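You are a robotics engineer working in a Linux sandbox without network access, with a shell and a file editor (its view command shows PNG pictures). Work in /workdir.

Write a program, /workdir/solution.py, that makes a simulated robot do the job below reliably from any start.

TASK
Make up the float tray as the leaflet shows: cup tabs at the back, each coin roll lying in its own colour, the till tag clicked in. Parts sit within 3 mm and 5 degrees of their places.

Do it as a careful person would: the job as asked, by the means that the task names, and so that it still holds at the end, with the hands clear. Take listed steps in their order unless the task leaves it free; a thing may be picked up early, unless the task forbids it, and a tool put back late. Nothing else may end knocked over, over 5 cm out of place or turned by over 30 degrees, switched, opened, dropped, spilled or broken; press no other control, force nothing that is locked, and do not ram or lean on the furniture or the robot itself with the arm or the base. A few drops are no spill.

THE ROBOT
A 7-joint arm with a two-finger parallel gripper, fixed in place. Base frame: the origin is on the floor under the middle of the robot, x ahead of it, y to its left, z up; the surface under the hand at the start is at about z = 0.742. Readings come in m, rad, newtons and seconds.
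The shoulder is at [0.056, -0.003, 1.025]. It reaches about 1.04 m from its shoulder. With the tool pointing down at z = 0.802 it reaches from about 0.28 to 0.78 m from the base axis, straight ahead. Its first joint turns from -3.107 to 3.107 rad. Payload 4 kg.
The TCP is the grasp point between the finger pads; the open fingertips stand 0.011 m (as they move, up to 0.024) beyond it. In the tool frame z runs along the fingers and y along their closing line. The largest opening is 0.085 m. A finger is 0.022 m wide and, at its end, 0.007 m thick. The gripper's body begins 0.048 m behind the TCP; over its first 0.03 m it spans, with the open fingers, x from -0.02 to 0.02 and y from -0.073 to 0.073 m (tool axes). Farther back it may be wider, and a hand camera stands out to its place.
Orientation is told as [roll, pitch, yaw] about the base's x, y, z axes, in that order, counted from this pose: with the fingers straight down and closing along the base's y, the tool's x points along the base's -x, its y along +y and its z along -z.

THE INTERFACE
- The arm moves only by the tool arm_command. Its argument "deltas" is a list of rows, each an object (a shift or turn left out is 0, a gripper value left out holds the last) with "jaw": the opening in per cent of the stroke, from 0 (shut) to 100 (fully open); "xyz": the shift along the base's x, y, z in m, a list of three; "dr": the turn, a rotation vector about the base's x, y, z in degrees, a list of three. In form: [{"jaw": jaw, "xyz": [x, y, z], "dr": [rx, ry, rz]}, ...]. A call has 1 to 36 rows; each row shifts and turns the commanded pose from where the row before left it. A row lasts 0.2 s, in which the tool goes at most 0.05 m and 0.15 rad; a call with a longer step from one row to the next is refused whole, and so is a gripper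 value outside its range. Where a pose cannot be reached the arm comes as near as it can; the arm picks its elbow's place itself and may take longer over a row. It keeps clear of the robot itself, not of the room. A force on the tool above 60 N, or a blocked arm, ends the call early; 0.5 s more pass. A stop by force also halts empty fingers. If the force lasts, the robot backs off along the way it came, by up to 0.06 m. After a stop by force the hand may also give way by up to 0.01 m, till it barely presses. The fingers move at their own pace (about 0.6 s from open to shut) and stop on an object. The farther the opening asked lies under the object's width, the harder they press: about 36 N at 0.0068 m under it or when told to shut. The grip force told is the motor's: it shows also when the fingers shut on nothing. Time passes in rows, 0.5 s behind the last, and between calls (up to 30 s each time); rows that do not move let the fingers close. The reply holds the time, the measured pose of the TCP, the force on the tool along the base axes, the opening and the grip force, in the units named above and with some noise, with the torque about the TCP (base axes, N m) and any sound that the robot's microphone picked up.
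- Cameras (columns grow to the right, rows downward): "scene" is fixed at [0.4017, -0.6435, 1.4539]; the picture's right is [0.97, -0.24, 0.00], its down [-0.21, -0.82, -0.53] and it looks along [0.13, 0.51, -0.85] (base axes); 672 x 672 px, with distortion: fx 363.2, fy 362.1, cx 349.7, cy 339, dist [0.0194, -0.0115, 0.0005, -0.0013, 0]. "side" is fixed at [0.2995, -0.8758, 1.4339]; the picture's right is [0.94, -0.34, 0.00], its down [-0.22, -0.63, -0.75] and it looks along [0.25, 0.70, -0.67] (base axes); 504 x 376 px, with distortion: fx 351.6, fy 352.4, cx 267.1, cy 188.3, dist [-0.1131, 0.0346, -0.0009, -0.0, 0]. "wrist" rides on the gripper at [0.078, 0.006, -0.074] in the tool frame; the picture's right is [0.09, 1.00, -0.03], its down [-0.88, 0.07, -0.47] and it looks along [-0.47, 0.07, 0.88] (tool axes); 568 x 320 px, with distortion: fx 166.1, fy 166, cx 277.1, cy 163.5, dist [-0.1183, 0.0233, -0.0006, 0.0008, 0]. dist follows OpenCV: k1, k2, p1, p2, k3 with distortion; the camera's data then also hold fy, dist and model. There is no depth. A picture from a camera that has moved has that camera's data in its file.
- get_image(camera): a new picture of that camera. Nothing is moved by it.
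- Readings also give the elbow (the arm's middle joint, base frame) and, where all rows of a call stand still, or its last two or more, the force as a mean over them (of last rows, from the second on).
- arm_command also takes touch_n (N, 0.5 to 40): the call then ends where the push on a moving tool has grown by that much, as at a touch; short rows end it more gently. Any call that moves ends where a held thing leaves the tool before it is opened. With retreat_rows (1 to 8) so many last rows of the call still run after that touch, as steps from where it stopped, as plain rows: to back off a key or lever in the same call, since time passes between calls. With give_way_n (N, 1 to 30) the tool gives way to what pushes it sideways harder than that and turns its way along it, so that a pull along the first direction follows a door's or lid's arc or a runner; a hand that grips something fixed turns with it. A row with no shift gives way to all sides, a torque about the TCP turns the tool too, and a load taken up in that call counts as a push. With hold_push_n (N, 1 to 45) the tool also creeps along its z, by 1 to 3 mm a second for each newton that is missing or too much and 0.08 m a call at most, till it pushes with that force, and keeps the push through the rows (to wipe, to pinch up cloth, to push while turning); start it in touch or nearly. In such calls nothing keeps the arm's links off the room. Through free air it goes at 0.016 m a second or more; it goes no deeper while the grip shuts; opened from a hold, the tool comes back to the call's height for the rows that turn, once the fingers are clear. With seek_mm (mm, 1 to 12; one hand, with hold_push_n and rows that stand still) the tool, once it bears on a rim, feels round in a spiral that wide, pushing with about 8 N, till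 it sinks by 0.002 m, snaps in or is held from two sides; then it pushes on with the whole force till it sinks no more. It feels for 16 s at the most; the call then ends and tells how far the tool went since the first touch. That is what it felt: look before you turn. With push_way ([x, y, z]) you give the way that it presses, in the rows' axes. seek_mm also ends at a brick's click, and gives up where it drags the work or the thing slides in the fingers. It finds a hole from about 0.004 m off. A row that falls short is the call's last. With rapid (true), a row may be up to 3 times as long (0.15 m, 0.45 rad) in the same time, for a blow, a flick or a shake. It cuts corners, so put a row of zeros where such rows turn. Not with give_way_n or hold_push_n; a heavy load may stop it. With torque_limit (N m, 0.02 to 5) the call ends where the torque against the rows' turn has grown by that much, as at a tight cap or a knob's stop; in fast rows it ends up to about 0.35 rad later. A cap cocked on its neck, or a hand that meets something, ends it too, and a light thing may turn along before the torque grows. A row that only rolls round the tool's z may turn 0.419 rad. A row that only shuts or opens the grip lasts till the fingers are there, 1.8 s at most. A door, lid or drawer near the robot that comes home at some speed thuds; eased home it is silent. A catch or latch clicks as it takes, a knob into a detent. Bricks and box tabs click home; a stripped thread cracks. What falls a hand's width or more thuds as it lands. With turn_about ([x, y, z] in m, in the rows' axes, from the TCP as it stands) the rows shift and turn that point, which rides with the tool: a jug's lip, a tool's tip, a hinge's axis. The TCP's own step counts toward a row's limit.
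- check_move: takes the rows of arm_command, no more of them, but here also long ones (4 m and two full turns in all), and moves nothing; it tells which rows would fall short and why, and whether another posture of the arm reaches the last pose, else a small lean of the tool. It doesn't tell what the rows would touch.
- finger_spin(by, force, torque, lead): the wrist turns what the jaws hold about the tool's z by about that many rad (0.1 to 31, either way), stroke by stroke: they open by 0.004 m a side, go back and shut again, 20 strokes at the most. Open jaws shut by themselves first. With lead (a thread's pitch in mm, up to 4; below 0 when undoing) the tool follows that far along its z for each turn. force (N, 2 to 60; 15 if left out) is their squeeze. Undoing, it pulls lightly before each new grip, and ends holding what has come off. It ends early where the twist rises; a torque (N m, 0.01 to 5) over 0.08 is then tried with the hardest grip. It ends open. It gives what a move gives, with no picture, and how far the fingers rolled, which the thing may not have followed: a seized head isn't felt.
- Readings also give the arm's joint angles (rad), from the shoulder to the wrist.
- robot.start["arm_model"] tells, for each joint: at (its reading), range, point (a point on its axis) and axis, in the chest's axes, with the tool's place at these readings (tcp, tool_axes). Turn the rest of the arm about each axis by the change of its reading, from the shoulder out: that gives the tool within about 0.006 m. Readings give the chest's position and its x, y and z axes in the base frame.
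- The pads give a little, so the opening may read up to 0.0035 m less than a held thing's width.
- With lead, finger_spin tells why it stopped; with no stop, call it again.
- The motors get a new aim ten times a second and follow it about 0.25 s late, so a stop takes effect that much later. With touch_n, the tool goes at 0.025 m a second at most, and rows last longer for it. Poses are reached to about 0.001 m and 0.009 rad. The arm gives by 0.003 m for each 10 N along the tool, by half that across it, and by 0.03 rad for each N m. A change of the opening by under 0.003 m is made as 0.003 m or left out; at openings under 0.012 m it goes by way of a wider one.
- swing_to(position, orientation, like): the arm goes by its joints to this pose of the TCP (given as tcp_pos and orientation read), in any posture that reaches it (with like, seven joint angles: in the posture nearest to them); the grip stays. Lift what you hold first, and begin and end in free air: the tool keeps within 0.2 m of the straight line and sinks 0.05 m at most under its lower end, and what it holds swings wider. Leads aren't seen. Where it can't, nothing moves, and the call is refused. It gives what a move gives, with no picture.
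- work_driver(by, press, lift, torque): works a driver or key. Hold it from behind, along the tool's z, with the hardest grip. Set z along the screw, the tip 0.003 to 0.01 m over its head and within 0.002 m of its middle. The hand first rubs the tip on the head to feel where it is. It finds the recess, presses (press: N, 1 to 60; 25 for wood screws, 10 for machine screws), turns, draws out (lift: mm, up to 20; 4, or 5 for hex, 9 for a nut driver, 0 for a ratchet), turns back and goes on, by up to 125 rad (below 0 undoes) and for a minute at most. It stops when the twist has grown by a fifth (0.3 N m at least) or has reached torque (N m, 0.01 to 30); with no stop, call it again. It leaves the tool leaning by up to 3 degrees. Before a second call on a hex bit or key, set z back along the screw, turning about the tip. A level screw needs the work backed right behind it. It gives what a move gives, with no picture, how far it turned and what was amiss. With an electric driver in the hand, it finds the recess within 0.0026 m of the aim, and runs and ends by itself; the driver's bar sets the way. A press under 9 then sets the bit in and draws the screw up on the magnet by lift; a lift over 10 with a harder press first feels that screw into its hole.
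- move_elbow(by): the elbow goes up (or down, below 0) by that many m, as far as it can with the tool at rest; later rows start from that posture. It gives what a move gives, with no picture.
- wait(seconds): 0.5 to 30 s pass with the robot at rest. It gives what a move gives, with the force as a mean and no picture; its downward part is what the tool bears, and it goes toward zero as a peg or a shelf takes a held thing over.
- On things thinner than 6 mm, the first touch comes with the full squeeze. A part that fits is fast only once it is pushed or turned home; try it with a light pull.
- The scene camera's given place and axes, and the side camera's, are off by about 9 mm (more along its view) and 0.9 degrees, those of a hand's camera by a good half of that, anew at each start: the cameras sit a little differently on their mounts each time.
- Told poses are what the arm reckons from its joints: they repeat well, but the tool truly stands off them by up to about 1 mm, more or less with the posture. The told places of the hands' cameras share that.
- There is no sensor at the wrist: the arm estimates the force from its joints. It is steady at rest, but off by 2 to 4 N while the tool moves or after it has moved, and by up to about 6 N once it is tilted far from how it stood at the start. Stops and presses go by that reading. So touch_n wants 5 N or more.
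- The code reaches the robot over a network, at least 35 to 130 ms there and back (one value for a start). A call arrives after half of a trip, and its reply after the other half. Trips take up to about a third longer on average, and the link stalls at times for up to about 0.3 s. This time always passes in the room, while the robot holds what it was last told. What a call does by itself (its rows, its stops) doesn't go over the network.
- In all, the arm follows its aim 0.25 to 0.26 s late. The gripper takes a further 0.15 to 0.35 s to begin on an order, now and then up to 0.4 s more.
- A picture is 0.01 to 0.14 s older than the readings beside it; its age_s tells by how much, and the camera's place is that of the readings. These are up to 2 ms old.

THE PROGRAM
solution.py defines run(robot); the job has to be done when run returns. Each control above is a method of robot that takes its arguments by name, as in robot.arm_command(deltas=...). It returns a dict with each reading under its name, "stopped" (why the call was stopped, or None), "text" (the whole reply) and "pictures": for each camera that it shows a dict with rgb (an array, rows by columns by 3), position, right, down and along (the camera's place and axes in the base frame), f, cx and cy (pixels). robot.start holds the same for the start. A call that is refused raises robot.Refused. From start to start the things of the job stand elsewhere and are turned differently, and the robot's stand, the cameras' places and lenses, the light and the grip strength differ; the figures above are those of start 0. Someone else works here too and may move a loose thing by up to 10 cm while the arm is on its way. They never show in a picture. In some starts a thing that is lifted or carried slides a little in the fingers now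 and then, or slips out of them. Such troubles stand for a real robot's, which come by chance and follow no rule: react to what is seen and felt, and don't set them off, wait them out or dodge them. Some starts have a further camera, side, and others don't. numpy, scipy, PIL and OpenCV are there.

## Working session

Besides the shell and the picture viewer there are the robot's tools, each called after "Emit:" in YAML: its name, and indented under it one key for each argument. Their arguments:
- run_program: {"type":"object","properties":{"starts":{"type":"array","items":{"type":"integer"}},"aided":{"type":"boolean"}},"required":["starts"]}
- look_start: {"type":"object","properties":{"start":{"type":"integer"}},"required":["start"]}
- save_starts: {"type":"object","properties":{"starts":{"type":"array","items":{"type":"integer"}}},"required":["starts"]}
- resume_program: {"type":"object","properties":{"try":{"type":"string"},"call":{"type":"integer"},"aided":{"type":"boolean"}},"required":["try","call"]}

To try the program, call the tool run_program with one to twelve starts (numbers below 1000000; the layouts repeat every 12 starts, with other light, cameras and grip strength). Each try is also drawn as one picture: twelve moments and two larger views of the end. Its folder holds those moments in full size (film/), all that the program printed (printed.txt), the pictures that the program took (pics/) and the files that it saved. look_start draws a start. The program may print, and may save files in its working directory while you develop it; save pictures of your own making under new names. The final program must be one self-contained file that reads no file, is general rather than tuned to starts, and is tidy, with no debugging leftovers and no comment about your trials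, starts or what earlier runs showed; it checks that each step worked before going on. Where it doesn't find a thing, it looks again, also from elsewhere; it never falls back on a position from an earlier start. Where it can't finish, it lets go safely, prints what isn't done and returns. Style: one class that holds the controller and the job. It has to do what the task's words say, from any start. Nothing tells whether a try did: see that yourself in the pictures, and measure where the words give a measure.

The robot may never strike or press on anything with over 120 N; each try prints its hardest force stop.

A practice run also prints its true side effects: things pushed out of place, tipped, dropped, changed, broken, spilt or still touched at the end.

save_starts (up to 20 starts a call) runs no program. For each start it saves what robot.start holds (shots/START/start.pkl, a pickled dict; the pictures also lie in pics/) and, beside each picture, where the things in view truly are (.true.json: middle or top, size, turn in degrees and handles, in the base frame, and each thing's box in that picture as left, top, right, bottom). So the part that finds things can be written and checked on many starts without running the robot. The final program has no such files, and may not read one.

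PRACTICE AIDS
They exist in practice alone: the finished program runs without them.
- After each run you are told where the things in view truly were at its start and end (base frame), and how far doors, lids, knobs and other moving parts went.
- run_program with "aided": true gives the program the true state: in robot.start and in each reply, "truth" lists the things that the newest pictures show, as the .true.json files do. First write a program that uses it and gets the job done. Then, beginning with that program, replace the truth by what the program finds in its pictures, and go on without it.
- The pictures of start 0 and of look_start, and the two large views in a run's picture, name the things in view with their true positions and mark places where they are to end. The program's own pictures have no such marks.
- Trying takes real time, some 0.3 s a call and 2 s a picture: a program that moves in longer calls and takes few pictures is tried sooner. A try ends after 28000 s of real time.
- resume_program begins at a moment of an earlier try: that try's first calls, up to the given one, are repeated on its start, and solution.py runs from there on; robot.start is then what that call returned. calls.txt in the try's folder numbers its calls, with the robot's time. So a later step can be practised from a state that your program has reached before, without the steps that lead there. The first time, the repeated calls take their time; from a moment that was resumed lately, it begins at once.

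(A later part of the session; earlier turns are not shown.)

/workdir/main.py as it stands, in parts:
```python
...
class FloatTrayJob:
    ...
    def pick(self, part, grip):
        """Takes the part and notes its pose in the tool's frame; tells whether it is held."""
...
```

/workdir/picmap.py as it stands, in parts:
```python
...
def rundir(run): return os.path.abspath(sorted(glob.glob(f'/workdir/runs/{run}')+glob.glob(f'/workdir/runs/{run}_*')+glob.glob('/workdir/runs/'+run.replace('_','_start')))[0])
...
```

View /workdir/v/m.png

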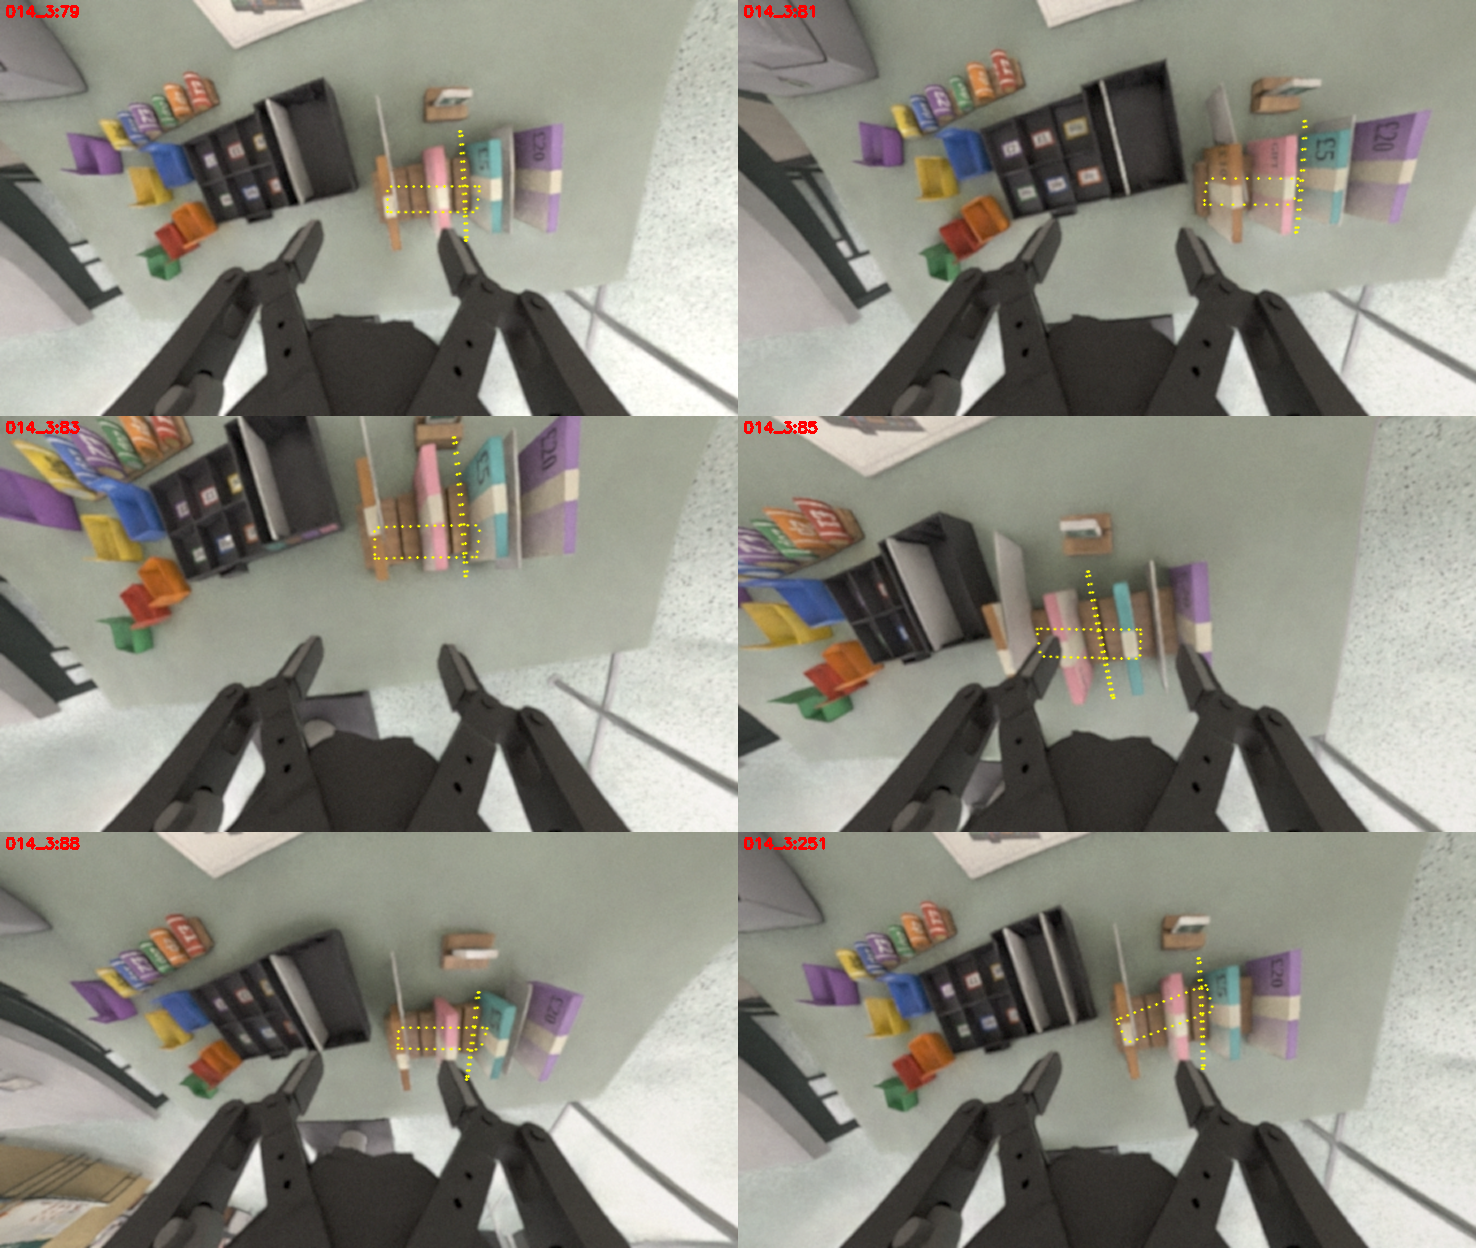

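```bash
cd /workdir && cat > lg.sh <<'EOF'
#!/bin/sh
# lg.sh run a b [exclude-regex]: condensed log between calls a and b
d=$(python3 -c "from picmap import rundir; print(rundir('$1'))")
awk -v a=$2 -v b=$3 '$1>=a && $1<=b' $d/log.txt | grep -vE "^ *[0-9]+ +[0-9.]+ +align|tray_shift|refine\(|spot\(|\* move_|check_hold|let_go|survey\(|find\(.*True|between_bands|${4:-ZZZ}" | sed -E -e 's/!! mean force: [^]]*\]//' -e 's/stopped: the force on the tool changed.*/TOUCH/' -e 's/ +/ /g' -e 's/^ ?([0-9]+) [0-9.]+/\1/' -e 's/pick\(([a-z0-9 ]+) \{.*\}\)/pick(\1)/' -e 's/ held=<[^>]*>//' -e 's/ width=[0-9.]+//' -e 's/\[v([0-9]+)[v0-9 ]*\]/v\1../' -e 's/-?0\.0 /0 /g' | cut -c1-${W:-200}
EOF
chmod +x lg.sh; ./lg.sh 014_3 400 800
```

```text
402 * arm_c [] p=[0.5777, -0.0477, 0.9412] F=[-0.5, -0.2, 1.6] w=0 g=73.0 
402 SLIPPED in lower_in(teal bundle 0.07911 <0 0 0.0|0 0 0.0>) <577.6 -48.0 863.4|-0.2 -0.1 4.0>
402 SLIPPED in place(teal bundle) <577.6 -48.0 863.4|-0.2 -0.1 4.0>
402 SLIPPED in work_on(teal bundle 0.0017) <577.6 -48.0 863.4|-0.2 -0.1 4.0>
415 follow_tray(v405) -> True 
415 recognise(teal bundle v405.. <577.6 -48.0 863.4|-0.2 -0.1 4.0>) -> [<579.7 -46.1 754.5|0 0 5.2> 0.4772] DBG [0.48 0.38 0.37 0.45 -0.22 0.01 -0.02 0.39]
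417 follow_tray(v417) -> True 
417 see_seat(teal bundle) -> True DBG [<1.5 -0.8 0.0|0 0 -0.1> 0.6304]
417 locate(teal bundle <577.6 -48.0 863.4|-0.2 -0.1 4.0>) -> True 
417 work_on(teal bundle 0.0018) -> True 
417 fit(teal bundle) -> None 
420 inspect(brown bundle) -> False DBG 0.5298
434 inspect(brown bundle) -> True DBG [0.7607 0.9262]
434 plan(brown bundle) -> {entry=<0 0 82.3|0 0 180.0> final=<0 0 82.3|0 0 180.0> opening=0.02797 shut=0 effort=0 rest=None} DBG 0.02841
436 * arm_c [15] p=[0.4729, -0.2144, 0.8677] F=[-0.8, 0.0, 0.7] w=0.0275 g=0.4 
439 * arm_c [7] p=[0.4728, -0.214, 0.8399] F=[-0.4, 0.2, 0.0] w=0.0275 g=0.3 
440 * arm_c [] p=[0.473, -0.2148, 0.8408] F=[-0.6, -2.0, 0.9] w=0.018 g=92.4 
441 pick(brown bundle) -> True 
447 * arm_c [7] p=[0.5819, -0.0786, 0.8734] F=[0.2, 0.6, 2.7] w=0.018 g=92.3 !! stopped in row 18: the force on the tool changed by as much as was asked; the commanded pose now lies on the row's line,
447 lower_in(brown bundle 0.07911 <0 0 0.0|0 0 0.0>) -> 0.03617 
452 * arm_c [7] p=[0.5819, -0.0781, 0.8742] F=[-0.5, -0.6, 2.4] w=0.018 g=92.8 !! stopped in row 19: the force on the tool changed by as much as was asked; the commanded pose now lies on the row's lin
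452 lower_in(brown bundle 0.07911 <0 0 0.0|0 0 0.0>) -> 0.03685 
457 * arm_c [7] p=[0.5822, -0.0792, 0.8855] F=[0.7, -2.2, 3.1] w=0.018 g=92.4 !! stopped in row 14: the force on the tool changed by as much as was asked; the commanded pose now lies on the row's line
457 lower_in(brown bundle 0.07911 <1.5 0.1 0.0|0 0 0.0>) -> 0.04815 
462 * arm_c [7] p=[0.5788, -0.0794, 0.8856] F=[-0.4, -0.5, 1.7] w=0.018 g=92.7 !! stopped in row 14: the force on the tool changed by as much as was asked; the commanded pose now lies on the row's lin
462 lower_in(brown bundle 0.07911 <-1.5 -0.1 0.0|0 0 0.0>) -> 0.04825 
467 * arm_c [7] p=[0.5808, -0.0785, 0.8858] F=[-0.5, -0.6, 3.1] w=0.018 g=92.6 !! stopped in row 14: the force on the tool changed by as much as was asked; the commanded pose now lies on the row's lin
467 lower_in(brown bundle 0.07911 <-0.1 1.5 0.0|0 0 0.0>) -> 0.04845 
472 * arm_c [7] p=[0.5809, -0.0809, 0.8849] F=[-1.2, -0.6, 2.4] w=0.018 g=92.8 !! stopped in row 15: the force on the tool changed by as much as was asked; the commanded pose now lies on the row's lin
472 lower_in(brown bundle 0.07911 <0.1 -1.5 0.0|0 0 0.0>) -> 0.04755 
477 * arm_c [7] p=[0.584, -0.0785, 0.8854] F=[-0.4, -1.6, 2.5] w=0.018 g=92.8 !! stopped in row 14: the force on the tool changed by as much as was asked; the commanded pose now lies on the row's line
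477 lower_in(brown bundle 0.07911 <3.5 0.2 0.0|0 0 0.0>) -> 0.04805 
482 * arm_c [7] p=[0.5769, -0.0789, 0.8855] F=[-0.9, -1.2, 4.1] w=0.0175 g=93.0 !! stopped in row 13: the force on the tool changed by as much as was asked; the commanded pose now lies on the row's li
482 lower_in(brown bundle 0.07911 <-3.5 -0.2 0.0|0 0 0.0>) -> 0.04815 
483 place(brown bundle) -> False 
483 way_back(brown bundle <473.7 -215.1 757.9|0 0 0.3>) -> <473.7 -215.1 757.9|0 0 0.3> 
486 * arm_c [15] p=[0.4735, -0.2147, 0.8666] F=[-0.2, 0.2, -0.8] w=0.0175 g=93.0 
489 * arm_c [7] p=[0.4749, -0.2158, 0.8558] F=[-1.1, 0.0, 3.3] w=0.0175 g=92.6 !! stopped in row 5: the force on the tool changed by as much as was asked; the commanded pose now lies on the row's line
490 * arm_c [] p=[0.4739, -0.2151, 0.8556] F=[-0.8, -0.6, 1.7] w=0.0305 g=0 
491 set_down(brown bundle <473.7 -215.1 757.9|0 0 0.3>) -> None 
491 work_on(brown bundle 0.0017) -> False 
503 recognise(brown bundle v494.. <474.7 -215.7 772.9|0.1 0 0.6>) -> [<469.3 -278.4 823.1|0 0 -93.0> 0.1546] DBG [-0.24 -0.2 -0.32 -0.1 -0.16 -0.16 -0.21 -0.5]
513 recognise(brown bundle v505.. <469.3 -278.4 823.1|0 0 -93.0>) -> [<475.1 -207.0 782.7|93.7 -6.4 -0.5> 0.1874] DBG [-0.19 0.04 -0.03 -0 -0.06 -0.12 -0.15 -0.32]
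513 locate(brown bundle <474.7 -215.7 772.9|0.1 0 0.6>) -> True 
515 find_table_edge() -> <189.3 -478.0 749.4|0 0 -1.9> DBG 0.8496
515 plan(brown bundle) -> None DBG inf
517 * arm_c [15] p=[0.4744, -0.2425, 0.8323] F=[-0.5, -0.5, 0.5] w=0 g=74.0 
520 * arm_c [5] p=[0.4745, -0.244, 0.815] F=[-0.5, -0.1, 2.4] w=0 g=73.3 !! stopped in row 13: the force on the tool changed by as much as was asked; the commanded pose now lies on the row's line, as 
520 put_finger_on(<475.0 -243.8 787.9|0 0 -0.5>) -> True 
521 * arm_c [5] p=[0.5133, -0.257, 0.8149] F=[-0.9, 1.8, 6.7] w=0 g=73.4 
522 slide(<475.0 -243.8 787.9|0 0 -0.5> [ 0.0376 -0.0137 0. ]) -> None 
522 drag_clear(brown bundle) -> None 
522 work_on(brown bundle 0.0018) -> False 
534 recognise(brown bundle v525.. <475.1 -207.0 782.7|93.7 -6.4 -0.5>) -> [<510 -206.4 783.3|87.9 8.3 -2.3> 0.2898] DBG [-0.8 -0.33 -0.23 -0.05 -0.05 -0.11 -0.1 -0.16]
534 locate(brown bundle <475.1 -207.0 782.7|93.7 -6.4 -0.5>) -> True 
534 find_table_edge() -> <189.3 -478.0 749.4|0 0 -1.9> 
534 plan(brown bundle) -> None DBG inf
536 * arm_c [15] p=[0.5069, -0.2447, 0.8346] F=[0.0, -0.2, -0.1] w=0 g=71.1 
539 * arm_c [5] p=[0.5088, -0.2425, 0.8151] F=[-0.8, -1.2, 3.6] w=0 g=70.3 !! stopped in row 16: the force on the tool changed by as much as was asked; the commanded pose now lies on the row's line, a
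539 put_finger_on(<508.7 -243.2 792.2|0 0 -2.3>) -> True 
540 * arm_c [5] p=[0.5495, -0.2429, 0.8119] F=[0.4, -0.2, 0.8] w=0 g=70.8 
541 slide(<508.7 -243.2 792.2|0 0 -2.3> [0.04 0. 0. ]) -> None 
541 drag_clear(brown bundle) -> None 
541 work_on(brown bundle 0.0019) -> False 
553 recognise(brown bundle v544.. <510 -206.4 783.3|87.9 8.3 -2.3>) -> [<552.8 -206.6 772.0|-88.3 -13.7 178.7> 0.4658] DBG [-0.79 -0.22 0.02 0.18 -0.03 -0.06 0.27 0.22]
553 locate(brown bundle <510 -206.4 783.3|87.9 8.3 -2.3>) -> True 
553 find_table_edge() -> <189.3 -478.0 749.4|0 0 -1.9> 
553 plan(brown bundle) -> None DBG inf
555 * arm_c [15] p=[0.5517, -0.2434, 0.8239] F=[-0.7, -0.9, 0.3] w=0 g=66.4 
557 * arm_c [5] p=[0.5527, -0.2432, 0.8051] F=[-0.1, -1.0, 4.6] w=0 g=66.2 !! stopped in row 16: the force on the tool changed by as much as was asked; the commanded pose now lies on the row's line, a
557 put_finger_on(<552.2 -243.5 780.8|0 0 178.7>) -> True 
558 * arm_c [5] p=[0.5716, -0.2086, 0.7971] F=[0.4, -1.9, 2.9] w=0 g=66.4 
559 slide(<552.2 -243.5 780.8|0 0 178.7> [0.02 0.0346 0. ]) -> None 
559 drag_clear(brown bundle) -> None 
559 work_on(brown bundle 0.002) -> False 
571 recognise(brown bundle v562.. <552.8 -206.6 772.0|-88.3 -13.7 178.7>) -> [<568.8 -173.4 773.4|-87.6 -12.0 178.7> 0.2331] DBG [-0.72 -0.18 -0.22 -0.2 -0.03 -0.04 0.2 0.15]
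571 locate(brown bundle <552.8 -206.6 772.0|-88.3 -13.7 178.7>) -> True 
571 find_table_edge() -> <189.3 -478.0 749.4|0 0 -1.9> 
571 plan(brown bundle) -> {entry=<-42.8 -8.3 36.9|90 0 180.0> final=<-42.8 -8.3 36.9|90 0 180.0> shut=0.06977 opening=0.085 effort=0.3 rest=<242.3 -479.7 756.8|-90 0 88.1>} DBG 2.02
573 * arm_c [15] p=[0.6189, -0.209, 0.8086] F=[1.0, -0.6, 1.0] w=0.0853 g=0.1 
576 * arm_c [7] p=[0.6138, -0.2113, 0.7825] F=[1.3, -3.1, 0.6] w=0.0853 g=0.1 !! stopped in row 8: the force on the tool changed by as much as was asked; the commanded pose now lies on the row's line,
577 pick(brown bundle) -> False 
577 work_on(brown bundle 0.0021) -> False 
589 recognise(brown bundle v580.. <568.8 -173.4 773.4|-87.6 -12.0 178.7>) -> [<569.2 -173.7 775.8|94.1 11.1 0.1> 0.4755] DBG [-0.9 -0.29 0.39 0.46 0.06 0.05 0.39 0.36]
589 locate(brown bundle <568.8 -173.4 773.4|-87.6 -12.0 178.7>) -> True 
589 find_table_edge() -> <189.3 -478.0 749.4|0 0 -1.9> 
589 plan(brown bundle) -> {entry=<42.8 8.3 36.9|90 0 0.0> final=<42.8 8.3 36.9|90 0 0.0> shut=0.06977 opening=0.085 effort=0.15 rest=<242.3 -479.7 756.8|90 0 -91.9>} DBG 1.875
591 * arm_c [15] p=[0.6184, -0.2125, 0.8074] F=[-0.9, 0.6, 2.0] w=0.0853 g=0 
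594 * arm_c [7] p=[0.6115, -0.2112, 0.7725] F=[-0.5, 0.7, -0.2] w=0.0853 g=0 
595 * arm_c [] p=[0.6116, -0.2109, 0.7734] F=[0.7, 0.1, 1.0] w=0.0695 g=9.0 
596 pick(brown bundle) -> True 
599 * arm_c [15] p=[0.2037, -0.5205, 0.7909] F=[-0.7, -0.1, 1.8] w=0.0695 g=8.1 
602 * arm_c [7] p=[0.2045, -0.5209, 0.766] F=[0.2, -1.2, 5.1] w=0.0688 g=3.7 
603 * arm_c [] p=[0.2043, -0.5208, 0.766] F=[0.3, -1.4, 1.1] w=0.0805 g=0.1 
604 set_down(brown bundle <242.3 -479.7 756.8|90 0 -91.9>) -> None 
604 work_on(brown bundle 0.0022) -> False 
615 recognise(brown bundle v607.. <242.6 -480 756.8|90.1 0.1 -91.7>) -> [<241.1 -480.7 756.8|90 0 -94.0> 0.5156] DBG [0.52 -0.12 0.51 -0.39 0.51 -0.4 0.51]
615 locate(brown bundle <242.6 -480 756.8|90.1 0.1 -91.7>) -> True 
615 plan(brown bundle) -> {entry=<0 12.6 65.2|45.8 0 180.0> final=<0 56.7 51.9|45.8 0 180.0> opening=0.05327 shut=0 effort=0.32 rest=None} DBG 0.9285
617 * arm_c [15] p=[0.1503, -0.4739, 0.796] F=[-2.6, -2.0, 3.7] w=0.0532 g=0 
619 * arm_c [7] p=[0.1758, -0.4749, 0.7684] F=[-2.6, -1.6, 3.3] w=0.0532 g=0.1 
621 * arm_c [] p=[0.1888, -0.4769, 0.8129] F=[-2.9, -1.4, 3.2] w=0 g=72.3 
622 * arm_c [] p=[0.1888, -0.4769, 0.8129] F=[-2.9, -1.3, 3.3] w=0.054 g=0.1 
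623 pick(brown bundle) -> False 
623 work_on(brown bundle 0.0023) -> False 
634 recognise(brown bundle v626.. <241.1 -480.7 756.8|90 0 -94.0>) -> [<253.2 -483.7 756.8|-90 0 83.6> 0.5853] DBG [0.58 -0.1 0.59 -0.4 0.59 -0.39 0.58]
634 locate(brown bundle <241.1 -480.7 756.8|90 0 -94.0>) -> True 
634 plan(brown bundle) -> {entry=<0 -12.6 65.2|45.8 0 0.0> final=<0 -56.7 51.9|45.8 0 0.0> opening=0.05327 shut=0 effort=0.32 rest=None} DBG 0.9331
636 * arm_c [15] p=[0.1617, -0.4736, 0.7966] F=[-2.5, -3.0, 3.5] w=0.054 g=0.1 
639 * arm_c [7] p=[0.1875, -0.4764, 0.7691] F=[-3.1, -1.8, 4.5] w=0.054 g=0 
641 * arm_c [] p=[0.201, -0.4776, 0.8135] F=[-3.9, -1.4, 0.8] w=0 g=71.7 
642 * arm_c [] p=[0.201, -0.4776, 0.8135] F=[-3.9, -1.3, 0.9] w=0.0535 g=0 
643 pick(brown bundle) -> False 
643 work_on(brown bundle 0.0024) -> False 
654 recognise(brown bundle v646.. <253.2 -483.7 756.8|-90 0 83.6>) -> [<262.9 -487.9 756.8|90 0 -98.3> 0.505] DBG [0.49 -0.17 0.51 -0.44 0.51 -0.4 0.5]
654 locate(brown bundle <253.2 -483.7 756.8|-90 0 83.6>) -> True 
654 find_table_edge() -> <189.3 -478.0 749.4|0 0 -1.9> 
654 plan(brown bundle) -> {entry=<0 8.3 36.9|90 0 0.0> final=<0 8.3 36.9|90 0 0.0> shut=0.06977 opening=0.085 effort=0 rest=<242.3 -479.7 756.8|90 0 -91.9>} DBG 1.694
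656 * arm_c [15] p=[0.2252, -0.4823, 0.8003] F=[-0.4, -1.3, 1.1] w=0.0853 g=0 
659 * arm_c [7] p=[0.2266, -0.4827, 0.765] F=[0.1, -0.4, 1.7] w=0.0853 g=0 
660 * arm_c [] p=[0.2264, -0.4826, 0.7652] F=[-0.6, -0.6, 0.9] w=0.0745 g=45.1 
661 pick(brown bundle) -> True 
665 * arm_c [15] p=[0.2059, -0.4791, 0.7906] F=[0.5, -0.4, 1.8] w=0.0745 g=44.7 
668 * arm_c [7] p=[0.2056, -0.4789, 0.765] F=[-0.1, -0.2, 4.8] w=0.0745 g=44.6 
669 * arm_c [] p=[0.2054, -0.4784, 0.7632] F=[0.4, -0.1, 0.8] w=0.0853 g=0 
670 set_down(brown bundle <242.3 -479.7 756.8|90 0 -91.9>) -> None 
670 work_on(brown bundle 0.0025) -> False 
681 recognise(brown bundle v673.. <242.5 -479.9 756.8|90.2 0.1 -91.6>) -> [<243.7 -478.4 756.8|90 0 -91.6> 0.5145] DBG [0.51 -0.15 0.51 -0.39 0.51 -0.38 0.51 -0.45]
681 locate(brown bundle <242.5 -479.9 756.8|90.2 0.1 -91.6>) -> True 
681 plan(brown bundle) -> {entry=<0 12.6 65.2|45.8 0 180.0> final=<0 56.7 51.9|45.8 0 180.0> opening=0.05327 shut=0 effort=0.32 rest=None} DBG 0.9264
683 * arm_c [15] p=[0.1516, -0.4761, 0.7961] F=[-3.3, -2.4, 3.5] w=0.0532 g=0 
686 * arm_c [7] p=[0.1787, -0.4771, 0.7699] F=[-2.9, -2.8, 3.7] w=0.0532 g=0.1 
688 * arm_c [] p=[0.1914, -0.4769, 0.8144] F=[-2.4, -2.7, 3.4] w=0 g=72.0 
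689 * arm_c [] p=[0.1913, -0.4769, 0.8144] F=[-2.4, -2.8, 3.3] w=0.0532 g=0.2 
690 pick(brown bundle) -> False 
690 work_on(brown bundle 0.0026) -> False 
701 recognise(brown bundle v693.. <243.7 -478.4 756.8|90 0 -91.6>) -> [<255.3 -480.8 756.8|-90 0 86.3> 0.5678] DBG [0.57 -0.12 0.57 -0.37 0.57 -0.39 0.56]
701 locate(brown bundle <243.7 -478.4 756.8|90 0 -91.6>) -> True 
701 plan(brown bundle) -> {entry=<0 -12.6 65.2|45.8 0 0.0> final=<0 -56.7 51.9|45.8 0 0.0> opening=0.05327 shut=0 effort=0.32 rest=None} DBG 0.93
703 * arm_c [15] p=[0.1636, -0.4754, 0.7975] F=[-2.5, -1.8, 2.1] w=0.0532 g=0.1 
706 * arm_c [7] p=[0.1901, -0.4764, 0.7689] F=[-3.0, -1.8, 3.4] w=0.0532 g=0 
708 * arm_c [] p=[0.2031, -0.4771, 0.8134] F=[-3.7, -3.3, 3.3] w=0 g=72.3 
709 * arm_c [] p=[0.2031, -0.4771, 0.8134] F=[-3.7, -3.3, 3.3] w=0.0532 g=0.4 
710 pick(brown bundle) -> False 
710 work_on(brown bundle 0.0027) -> False 
721 recognise(brown bundle v713.. <255.3 -480.8 756.8|-90 0 86.3>) -> [<266.6 -483.8 756.8|90 0 -95.7> 0.6045] DBG [0.6 -0.09 0.6 -0.38 0.6 -0.43 0.6]
721 locate(brown bundle <255.3 -480.8 756.8|-90 0 86.3>) -> True 
721 find_table_edge() -> <189.3 -478.0 749.4|0 0 -1.9> 
721 plan(brown bundle) -> {entry=<0 8.3 36.9|90 0 0.0> final=<0 8.3 36.9|90 0 0.0> shut=0.06977 opening=0.085 effort=0 rest=<242.3 -479.7 756.8|90 0 -91.9>} DBG 1.69
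723 * arm_c [15] p=[0.2291, -0.4806, 0.7998] F=[-2.1, -0.9, 0.9] w=0.0853 g=0.1 
725 * arm_c [7] p=[0.2288, -0.4808, 0.765] F=[-1.6, -0.5, 1.5] w=0.0853 g=0 
726 * arm_c [] p=[0.2288, -0.4809, 0.7653] F=[-1.7, -0.6, 1.6] w=0.0745 g=44.9 
727 pick(brown bundle) -> True 
730 * arm_c [15] p=[0.2045, -0.4794, 0.7908] F=[0.4, -1.2, 1.5] w=0.0745 g=44.5 
733 * arm_c [7] p=[0.2056, -0.4797, 0.765] F=[-0.9, -0.4, 3.3] w=0.0745 g=45.0 
734 * arm_c [] p=[0.2051, -0.4792, 0.7641] F=[-1.4, 0.1, 0.7] w=0.0853 g=0 
735 set_down(brown bundle <242.3 -479.7 756.8|90 0 -91.9>) -> None 
735 work_on(brown bundle 0.0028) -> False 
735 fit(brown bundle) -> None 
738 inspect(violet bundle) -> True DBG [0.8211 0.9297]
738 plan(violet bundle) -> {entry=<0 0 86.5|0 0 180.0> final=<0 0 86.5|0 0 180.0> opening=0.02797 shut=0 effort=0 rest=None} DBG 0.07444
742 * arm_c [7] p=[0.4731, -0.4392, 0.8434] F=[0.6, -1.7, 1.0] w=0.0275 g=0 
743 * arm_c [] p=[0.4733, -0.4391, 0.8439] F=[0.2, -0.9, 0.9] w=0.0147 g=92.6 
744 pick(violet bundle) -> True 
749 * arm_c [7] p=[0.581, -0.1084, 0.8479] F=[0.8, -1.1, 0.3] w=0.0147 g=92.7 
750 * arm_c [7] p=[0.5807, -0.1089, 0.8409] F=[0.2, -1.0, 0.4] w=0.0147 g=92.2 
750 lower_in(violet bundle 0.07911 <0 0 0.0|0 0 0.0>) -> 1.334e-05 
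751 * arm_c [] p=[0.5808, -0.109, 0.8401] F=[0.9, -1.6, 0.0] w=0.018 g=0.7 
752 place(violet bundle) -> True 
755 follow_tray(v755) -> True 
755 see_seat(violet bundle) -> True DBG [<-0.3 -0.5 0.0|0 0 -0.5> 0.6667]
755 work_on(violet bundle 0.0017) -> True 
755 work_on(violet bundle 0.0018) -> True 
755 fit(violet bundle) -> None 
757 inspect(pink bundle) -> True DBG [0.6999 0.9943]
757 plan(pink bundle) -> {entry=<0 0 81.2|0 0 180.0> final=<0 0 81.2|0 0 180.0> opening=0.02797 shut=0 effort=0 rest=None} DBG 0.04775
759 * arm_c [15] p=[0.4719, -0.2898, 0.8659] F=[-0.2, 0.1, 0.8] w=0.0285 g=0 
763 * arm_c [7] p=[0.4739, -0.2898, 0.8383] F=[-0.1, -0.6, 0.5] w=0.0285 g=0 
764 * arm_c [] p=[0.474, -0.2898, 0.8387] F=[0.0, -0.7, 0.7] w=0.0147 g=93.1 
765 pick(pink bundle) -> True 
770 * arm_c [7] p=[0.5835, -0.1397, 0.8435] F=[-0.3, -0.4, 0.0] w=0.0147 g=92.7 
771 * arm_c [7] p=[0.583, -0.1395, 0.8368] F=[-0.3, -0.1, 1.0] w=0.0147 g=93.2 
771 lower_in(pink bundle 0.07911 <0 0 0.0|0 0 0.0>) -> 4.432e-05 
772 * arm_c [] p=[0.5829, -0.1394, 0.8366] F=[-0.2, -0.1, 1.2] w=0.018 g=0.1 
773 place(pink bundle) -> True 
776 follow_tray(v776) -> True 
776 see_seat(pink bundle) -> True DBG [<0.2 0.7 0.0|0 0 0.3> 0.5082]
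776 work_on(pink bundle 0.0017) -> True 
776 work_on(pink bundle 0.0018) -> True 
776 fit(pink bundle) -> None 
778 follow_tray(v778) -> True 
778 review() -> None 
788 recognise(brown bundle v780.. <242.6 -480 756.8|90.5 0.1 -91.7>) -> [<243.1 -479.8 756.8|-90 0 87.5> 0.5091] DBG [0.5 -0.27 -0.33 0.51 -0.38 0.5 -0.38 0.51]
788 locate(brown bundle <242.6 -480 756.8|90.5 0.1 -91.7>) -> True 
788 plan(brown bundle) -> {entry=<0 -12.6 65.2|45.8 0 0.0> final=<0 -56.7 51.9|45.8 0 0.0> opening=0.05327 shut=0 effort=0.32 rest=None} DBG 0.9271
790 * arm_c [15] p=[0.1506, -0.4764, 0.7967] F=[-3.7, -2.4, 2.1] w=0.054 g=0.1 
793 * arm_c [7] p=[0.1785, -0.4772, 0.7689] F=[-2.7, -2.3, 3.8] w=0.054 g=0 
795 * arm_c [] p=[0.1915, -0.4768, 0.8136] F=[-3.8, -2.0, 2.3] w=0 g=74.2 
796 * arm_c [] p=[0.1915, -0.4768, 0.8136] F=[-3.7, -1.9, 2.4] w=0.0535 g=0.3 
797 pick(brown bundle) -> False 
797 work_on(brown bundle 0.0017) -> False 
```

```bash
cd /workdir && grep -E "fit\(|review|refind" runs/014_start3/log.txt | awk '$1>780 && $1<2400' | cut -c1-100; ./lg.sh 014_3 800 1500 "arm_c|recognise|locate|plan\(|find_table|work_on|set_down" | head -70
```

```text
1040 1957.4 fit(brown bundle) -> None 
1132 2133.3    refind_tray() -> True 
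1270 2420.9 fit(violet bundle) -> None 
1273 2425.3 review() -> None 
1325 2532.2    refind_tray() -> True 
1367 2614.1    refind_tray() -> True 
1376 2632.9    refind_tray() -> True 
1385 2651.9    refind_tray() -> True 
1399 2680.4    refind_tray() -> True 
1408 2699.6    refind_tray() -> True 
1417 2718.8    refind_tray() -> True 
1426 2737.9    refind_tray() -> True 
1462 2808.2    refind_tray() -> True 
1471 2827.4    refind_tray() -> True 
1485 2855.8    refind_tray() -> True 
1494 2875.0    refind_tray() -> True 
1503 2894.1    refind_tray() -> True 
1512 2913.2    refind_tray() -> True 
1521 2932.6    refind_tray() -> True 
1563 3014.4    refind_tray() -> True 
1572 3033.6    refind_tray() -> True 
1581 3052.7    refind_tray() -> True 
1590 3071.8    refind_tray() -> True 
1603 3098.7    refind_tray() -> True 
1612 3117.8    refind_tray() -> True 
1649 3190.1    refind_tray() -> True 
1658 3209.1    refind_tray() -> True 
1666 3226.4    refind_tray() -> True 
1675 3245.4    refind_tray() -> True 
1684 3264.4    refind_tray() -> True 
1693 3283.5    refind_tray() -> True 
1702 3302.7    refind_tray() -> True 
1744 3384.4    refind_tray() -> True 
1757 3410.8    refind_tray() -> True 
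1771 3439.2    refind_tray() -> True 
1779 3456.7    refind_tray() -> True 
1787 3474.1    refind_tray() -> True 
1796 3493.4    refind_tray() -> True 
1833 3566.0    refind_tray() -> True 
1842 3584.9    refind_tray() -> True 
1851 3604.0    refind_tray() -> True 
1860 3623.2    refind_tray() -> True 
1874 3651.6    refind_tray() -> True 
1883 3670.7    refind_tray() -> True 
1892 3689.7    refind_tray() -> True 
1941 3785.1    refind_tray() -> True 
1950 3804.0    refind_tray() -> True 
1959 3823.1    refind_tray() -> True 
1968 3842.0    refind_tray() -> True 
2008 3920.0    refind_tray() -> True 
2017 3939.0    refind_tray() -> True 
2026 3958.4    refind_tray() -> True 
2085 4071.4    refind_tray() -> True 
2094 4090.4    refind_tray() -> True 
2103 4109.4    refind_tray() -> True 
2117 4137.7    refind_tray() -> True 
2126 4156.7    refind_tray() -> True 
2135 4175.7    refind_tray() -> True 
2144 4194.7    refind_tray() -> True 
2185 4273.9    refind_tray() -> True 
2194 4292.9    refind_tray() -> True 
2207 4319.7    refind_tray() -> True 
2216 4338.7    refind_tray() -> True 
2230 4367.1    refind_tray() -> True 
2267 4439.2    refind_tray() -> True 
2276 4458.3    refind_tray() -> True 
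2284 4475.5    refind_tray() -> True 
2292 4492.9    refind_tray() -> True 
2301 4511.9    refind_tray() -> True 
2310 4531.3    refind_tray() -> True 
2322 4556.4    refind_tray() -> True 
2333 4583.8 fit(purple cup) -> None 
818 pick(brown bundle) -> False 
835 pick(brown bundle) -> True 
862 pick(brown bundle) -> False 
882 pick(brown bundle) -> False 
900 pick(brown bundle) -> True 
927 pick(brown bundle) -> False 
947 pick(brown bundle) -> False 
966 pick(brown bundle) -> True 
993 pick(brown bundle) -> False 
1013 pick(brown bundle) -> False 
1031 pick(brown bundle) -> True 
1040 fit(brown bundle) -> None 
1052 follow_tray(v1043) -> True 
1056 put_finger_on(<577.9 -85.2 802.8|0 0 -175.7>) -> True 
1058 slide(<577.9 -85.2 802.8|0 0 -175.7> [ 0.02 -0.0346 0. ]) -> None 
1058 drag_clear(violet bundle) -> None 
1070 follow_tray(v1061) -> True 
1074 put_finger_on(<578.7 -94.5 803.8|0 0 -175.8>) -> True 
1076 slide(<578.7 -94.5 803.8|0 0 -175.8> [0.0306 0.0257 0. ]) -> None 
1076 drag_clear(violet bundle) -> None 
1088 follow_tray(v1079) -> True 
1093 put_finger_on(<592.8 -82.8 803.6|0 0 7.6>) -> True 
1095 slide(<592.8 -82.8 803.6|0 0 7.6> [-0.0306 -0.0257 0. ]) -> None 
1095 drag_clear(violet bundle) -> None 
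1107 follow_tray(v1098) -> True 
1112 put_finger_on(<588.5 -87.4 800.0|0 0 -173.1>) -> True 
1114 slide(<588.5 -87.4 800.0|0 0 -173.1> [0.0306 0.0257 0. ]) -> None 
1114 drag_clear(violet bundle) -> None 
1126 follow_tray(v1117) -> False 
1128 follow_tray(v1128) -> False 
1130 spot_tray(v1130) -> [<583.6 24.0 749.4|0 0 9.0> 0.001067] 
1132 follow_tray(v1132) -> True 
1132 refind_tray() -> True 
1137 put_finger_on(<600.6 -64.6 801.9|0 0 9.7>) -> True 
1139 slide(<600.6 -64.6 801.9|0 0 9.7> [-0.0069 -0.0394 0. ]) -> None 
1139 drag_clear(violet bundle) -> None 
1151 follow_tray(v1142) -> True 
1156 put_finger_on(<601.9 -71.6 800.2|0 0 8.1>) -> True 
1158 slide(<601.9 -71.6 800.2|0 0 8.1> [-0.0069 -0.0394 0. ]) -> None 
1158 drag_clear(violet bundle) -> None 
1170 follow_tray(v1161) -> True 
1174 put_finger_on(<599.5 -78.2 802.9|0 0 6.9>) -> True 
1176 slide(<599.5 -78.2 802.9|0 0 6.9> [ 0.0306 -0.0257 0. ]) -> None 
1176 drag_clear(violet bundle) -> None 
1188 follow_tray(v1179) -> True 
1193 put_finger_on(<601.1 -80.4 800.1|0 0 9.6>) -> True 
1195 slide(<601.1 -80.4 800.1|0 0 9.6> [-0.0306 -0.0257 0. ]) -> None 
1195 drag_clear(violet bundle) -> None 
1207 follow_tray(v1198) -> True 
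1212 put_finger_on(<595.1 -81.8 798.9|0 0 8.9>) -> True 
1214 slide(<595.1 -81.8 798.9|0 0 8.9> [ 0.0376 -0.0137 0. ]) -> None 
1214 drag_clear(violet bundle) -> None 
1226 follow_tray(v1217) -> True 
1231 put_finger_on(<600.6 -81.7 798.6|0 0 9.0>) -> True 
1233 slide(<600.6 -81.7 798.6|0 0 9.0> [-0.0306 -0.0257 0. ]) -> None 
1233 drag_clear(violet bundle) -> None 
1245 follow_tray(v1236) -> True 
1249 put_finger_on(<591.4 -82.5 797.6|0 0 9.3>) -> True 
1251 slide(<591.4 -82.5 797.6|0 0 9.3> [ 0.0376 -0.0137 0. ]) -> None 
1251 drag_clear(violet bundle) -> None 
1263 follow_tray(v1254) -> True 
1268 put_finger_on(<601.1 -82.1 792.2|0 0 10.8>) -> True 
1270 slide(<601.1 -82.1 792.2|0 0 10.8> [-0.0306 -0.0257 0. ]) -> None 
1270 drag_clear(violet bundle) -> None 
1270 fit(violet bundle) -> None 
1273 follow_tray(v1273) -> True 
1273 review() -> None 
1290 find_tab(purple cup) -> True 
1290 inspect(purple cup) -> True 
1298 pick(purple cup) -> True 
```

```bash
cd /workdir && W=170 ./lg.sh 014_8 624 655; W=170 ./lg.sh 014_4 631 701 "arm_c \[(15|7)\]"; W=170 ./lg.sh 014_4 537 612 "arm_c"
```

```text
624 INJECT SLIP till tag
627 * arm_c [] p=[0.5008, 0.0363, 0.8514] F=[-1.4, -0.9, -0.9] w=0 g=43.6 
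627 SLIPPED in lower_in(till tag 0.02205 <0 0 0.0|0 0 0.0>) <500 36.4 797.4|0.2 0 1.6>
627 SLIPPED in place(till tag) <500 36.4 797.4|0.2 0 1.6>
627 SLIPPED in work_on(till tag 0.0017) <500 36.4 797.4|0.2 0 1.6>
638 follow_tray(v630) -> True 
638 recognise(till tag v630.. <500 36.4 797.4|0.2 0 1.6>) -> [<499.9 36.8 746.0|0 0 2.7> 0.3903] DBG [0.39 0.36 0.34 0.35 -0.22 -0.28 -0.17 -0.23]
640 follow_tray(v640) -> True 
640 see_seat(till tag) -> True DBG [<0.5 -2.5 0.0|0 0 0.5> 0.3704]
640 locate(till tag <500 36.4 797.4|0.2 0 1.6>) -> True 
642 * arm_c [15] p=[0.4988, 0.0348, 0.8337] F=[-1.2, -0.3, 0.0] w=0 g=44.2 
644 * arm_c [5] p=[0.4998, 0.0345, 0.8141] F=[-1.9, -1.9, 4.3] w=0 g=45.1 
644 put_finger_on(<500.6 34.7 790.1|0 0 91.8>) -> True 
645 * arm_c [12 [0 0 -1]] p=[0.4998, 0.035, 0.814] F=[-2.7, -2.2, 10.7] w=0 g=44.9 
646 * arm_c [25 [0 0 -1]] p=[0.5005, 0.0352, 0.8137] F=[-5.1, -2.6, 24.6] w=0 g=44.9 
647 * arm_c [42 [0 0 -1]] p=[0.5007, 0.035, 0.8127] F=[-8.8, -5.0, 41.9] w=0 g=45.2 / heard: snap
648 * arm_c [2 [0 0 -1]] p=[0.4996, 0.0348, 0.813] F=[-1.8, -1.6, 2.6] w=0 g=43.7 
648 press_home() -> None 
648 work_on(till tag 0.0018) -> True 
648 fit(till tag) -> None 
652 follow_tray(v652) -> True 
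652 review() -> None 
655 AUDIT tray off [ 0.7341 -0.5969] | teaB 0.1 -0.3 -0 y-0 | broB -0.6 -1.0 -1 y1 | vioB -0.2 -0.4 -1 y-0 | purC 0.9 -0.4 -0 y-0 | redC -0.4 -0.4 -0 y-0 | yelC -0.6 1.6 
655 cpu 66
631 INJECT SLIP till tag
632 * arm_c [] p=[0.4701, -0.1085, 0.8971] F=[-0.4, 0.8, 1.2] w=0.0422 g=0 !! heard: thud
634 * arm_c [] p=[0.4688, -0.1076, 0.9266] F=[0.3, 1.1, 1.4] w=0 g=54.1 
634 SLIPPED in place(till tag) <477.5 -104.7 869.3|-0.1 -0.2 18.8>
634 SLIPPED in work_on(till tag 0.0017) <477.5 -104.7 869.3|-0.1 -0.2 18.8>
647 follow_tray(v638) -> True 
647 recognise(till tag v638.. <477.5 -104.7 869.3|-0.1 -0.2 18.8>) -> [<455.5 -120.3 751.1|113.9 90 0.0> 0.6504] DBG [-0.77 -0.55 -0.11 0.19 0.65 0.65 -0.15 0.03]
647 locate(till tag <477.5 -104.7 869.3|-0.1 -0.2 18.8>) -> True 
647 plan(till tag) -> {entry=<-22.1 0 37.8|0 60 180.0> final=<-22.1 0 37.8|0 60 180.0> shut=0.03164 opening=0.04864 effort=0 rest=<540 290 747.2|0 0 0.0>} DBG 3.159
653 * arm_c [] p=[0.4404, -0.1552, 0.7731] F=[-0.4, 0.3, 1.9] w=0.036 g=23.2 
654 pick(till tag) -> True 
661 * arm_c [] p=[0.5183, 0.29, 0.7858] F=[0.1, 3.0, 1.4] w=0.0488 g=0 
662 set_down(till tag <540 290 747.2|0 0 0.0>) -> None 
662 work_on(till tag 0.0018) -> False 
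674 recognise(till tag v665.. <540.3 289.9 747.2|-0.1 0.2 -0.1>) -> [<539.3 289.2 747.2|0 0 -179.0> 0.6087] DBG [0.61 0.61 0.17 -0.52 0.6]
674 locate(till tag <540.3 289.9 747.2|-0.1 0.2 -0.1>) -> True 
674 plan(till tag) -> {entry=<0 0 56.7|0 0 0.0> final=<0 0 56.7|0 0 0.0> opening=0.04864 shut=0 effort=0 rest=None} DBG 0.03979
681 * arm_c [] p=[0.5393, 0.2895, 0.8037] F=[-0.3, -0.7, 2.2] w=0.036 g=67.5 
682 pick(till tag) -> True 
689 lower_in(till tag 0.02376 <0 0 0.0|0 0 0.0>) -> -0.0004455 
690 * arm_c [12 [0 0 -1]] p=[0.4426, -0.0151, 0.8087] F=[-3.3, -0.9, 10.0] w=0.036 g=66.9 
691 * arm_c [2 [0 0 -1]] p=[0.4426, -0.015, 0.8087] F=[-2.6, -1.3, 2.0] w=0.036 g=67.9 
691 press_home() -> None 
692 * arm_c [] p=[0.4431, -0.0146, 0.8088] F=[0.4, 0.9, -0.1] w=0.0393 g=0.1 
693 place(till tag) -> True 
693 work_on(till tag 0.0019) -> True 
693 work_on(till tag 0.002) -> True 
693 fit(till tag) -> None 
697 follow_tray(v697) -> True 
697 review() -> None 
701 AUDIT tray off [0.2665 0.0825] | teaB 1.1 0.5 1 y0 | broB 0.2 -0.3 1 y0 | vioB -0.7 -0.7 1 y-1 | purC 1.2 -0.2 0 y-1 | redC 0.6 0.5 0 y0 | yelC 1.4 1.8 0 y0 | greC 0.
701 cpu 85
537 INJECT SLIP orange roll
540 SLIPPED in place(orange roll) <518.5 -3.0 861.8|0 -0.3 15.1>
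540 SLIPPED in work_on(orange roll 0.0017) <518.5 -3.0 861.8|0 -0.3 15.1>
543 follow_tray(v543) -> True 
543 see_seat(orange roll) -> False DBG [<15.2 -3.8 0.0|0 0 -0.2> 0.5161 0.05865]
554 follow_tray(v545) -> True 
554 recognise(orange roll v545.. <518.5 -3.0 861.8|0 -0.3 15.1>) -> [<538.9 46.2 781.5|0 4.6 -165.3> 0.605] DBG [0 -0.34 -0 -0.06 -0 -0.06 0.16 0.16]
565 follow_tray(v556) -> True 
565 recognise(orange roll v556.. <538.9 46.2 781.5|0 4.6 -165.3>) -> [<536.5 45.7 782.1|0 -2.1 -166.5> 0.6147] DBG [-0.06 -0.27 0.6 -0.07 -0.13 -0.18 -0.24 0.06]
565 locate(orange roll <518.5 -3.0 861.8|0 -0.3 15.1>) -> True 
565 plan(orange roll) -> {entry=<0 0 32.9|0 0 0.0> final=<0 0 32.9|0 0 0.0> opening=0.03464 shut=0 effort=0 rest=None} DBG 0.02253
571 pick(orange roll) -> True 
579 lower_in(orange roll 0.03564 <0 0 0.0|0 0 0.0>) -> 0.0003793 
581 place(orange roll) -> True 
584 follow_tray(v584) -> True 
584 see_seat(orange roll) -> True DBG [<2.0 1.8 0.1|0 0 0.6> 0.8 0.3894]
584 work_on(orange roll 0.0018) -> True 
589 put_finger_on(<510.7 -54.8 780.1|0 0 18.4>) -> True 
591 slide(<510.7 -54.8 780.1|0 0 18.4> [-0.0008 -0.0041 0. ] -0) -> None 
594 follow_tray(v594) -> True 
594 see_seat(orange roll) -> True DBG [<-0.3 3.5 0.1|0 0 0.8> 0.7917 0.3962]
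594 work_on(orange roll 0.0019) -> True 
599 put_finger_on(<507.7 -53.1 780.1|0 0 18.6>) -> True 
601 slide(<507.7 -53.1 780.1|0 0 18.6> [ 0.0024 -0.0065 -0. ] -0) -> None 
604 follow_tray(v604) -> True 
604 see_seat(orange roll) -> True DBG [<-0.5 -1.5 -0.0|0 0 1.2> 0.6528 0.3047]
604 work_on(orange roll 0.002) -> True 
604 work_on(orange roll 0.0021) -> True 
604 fit(orange roll) -> None 
606 follow_tray(v606) -> True 
606 review() -> None 
```

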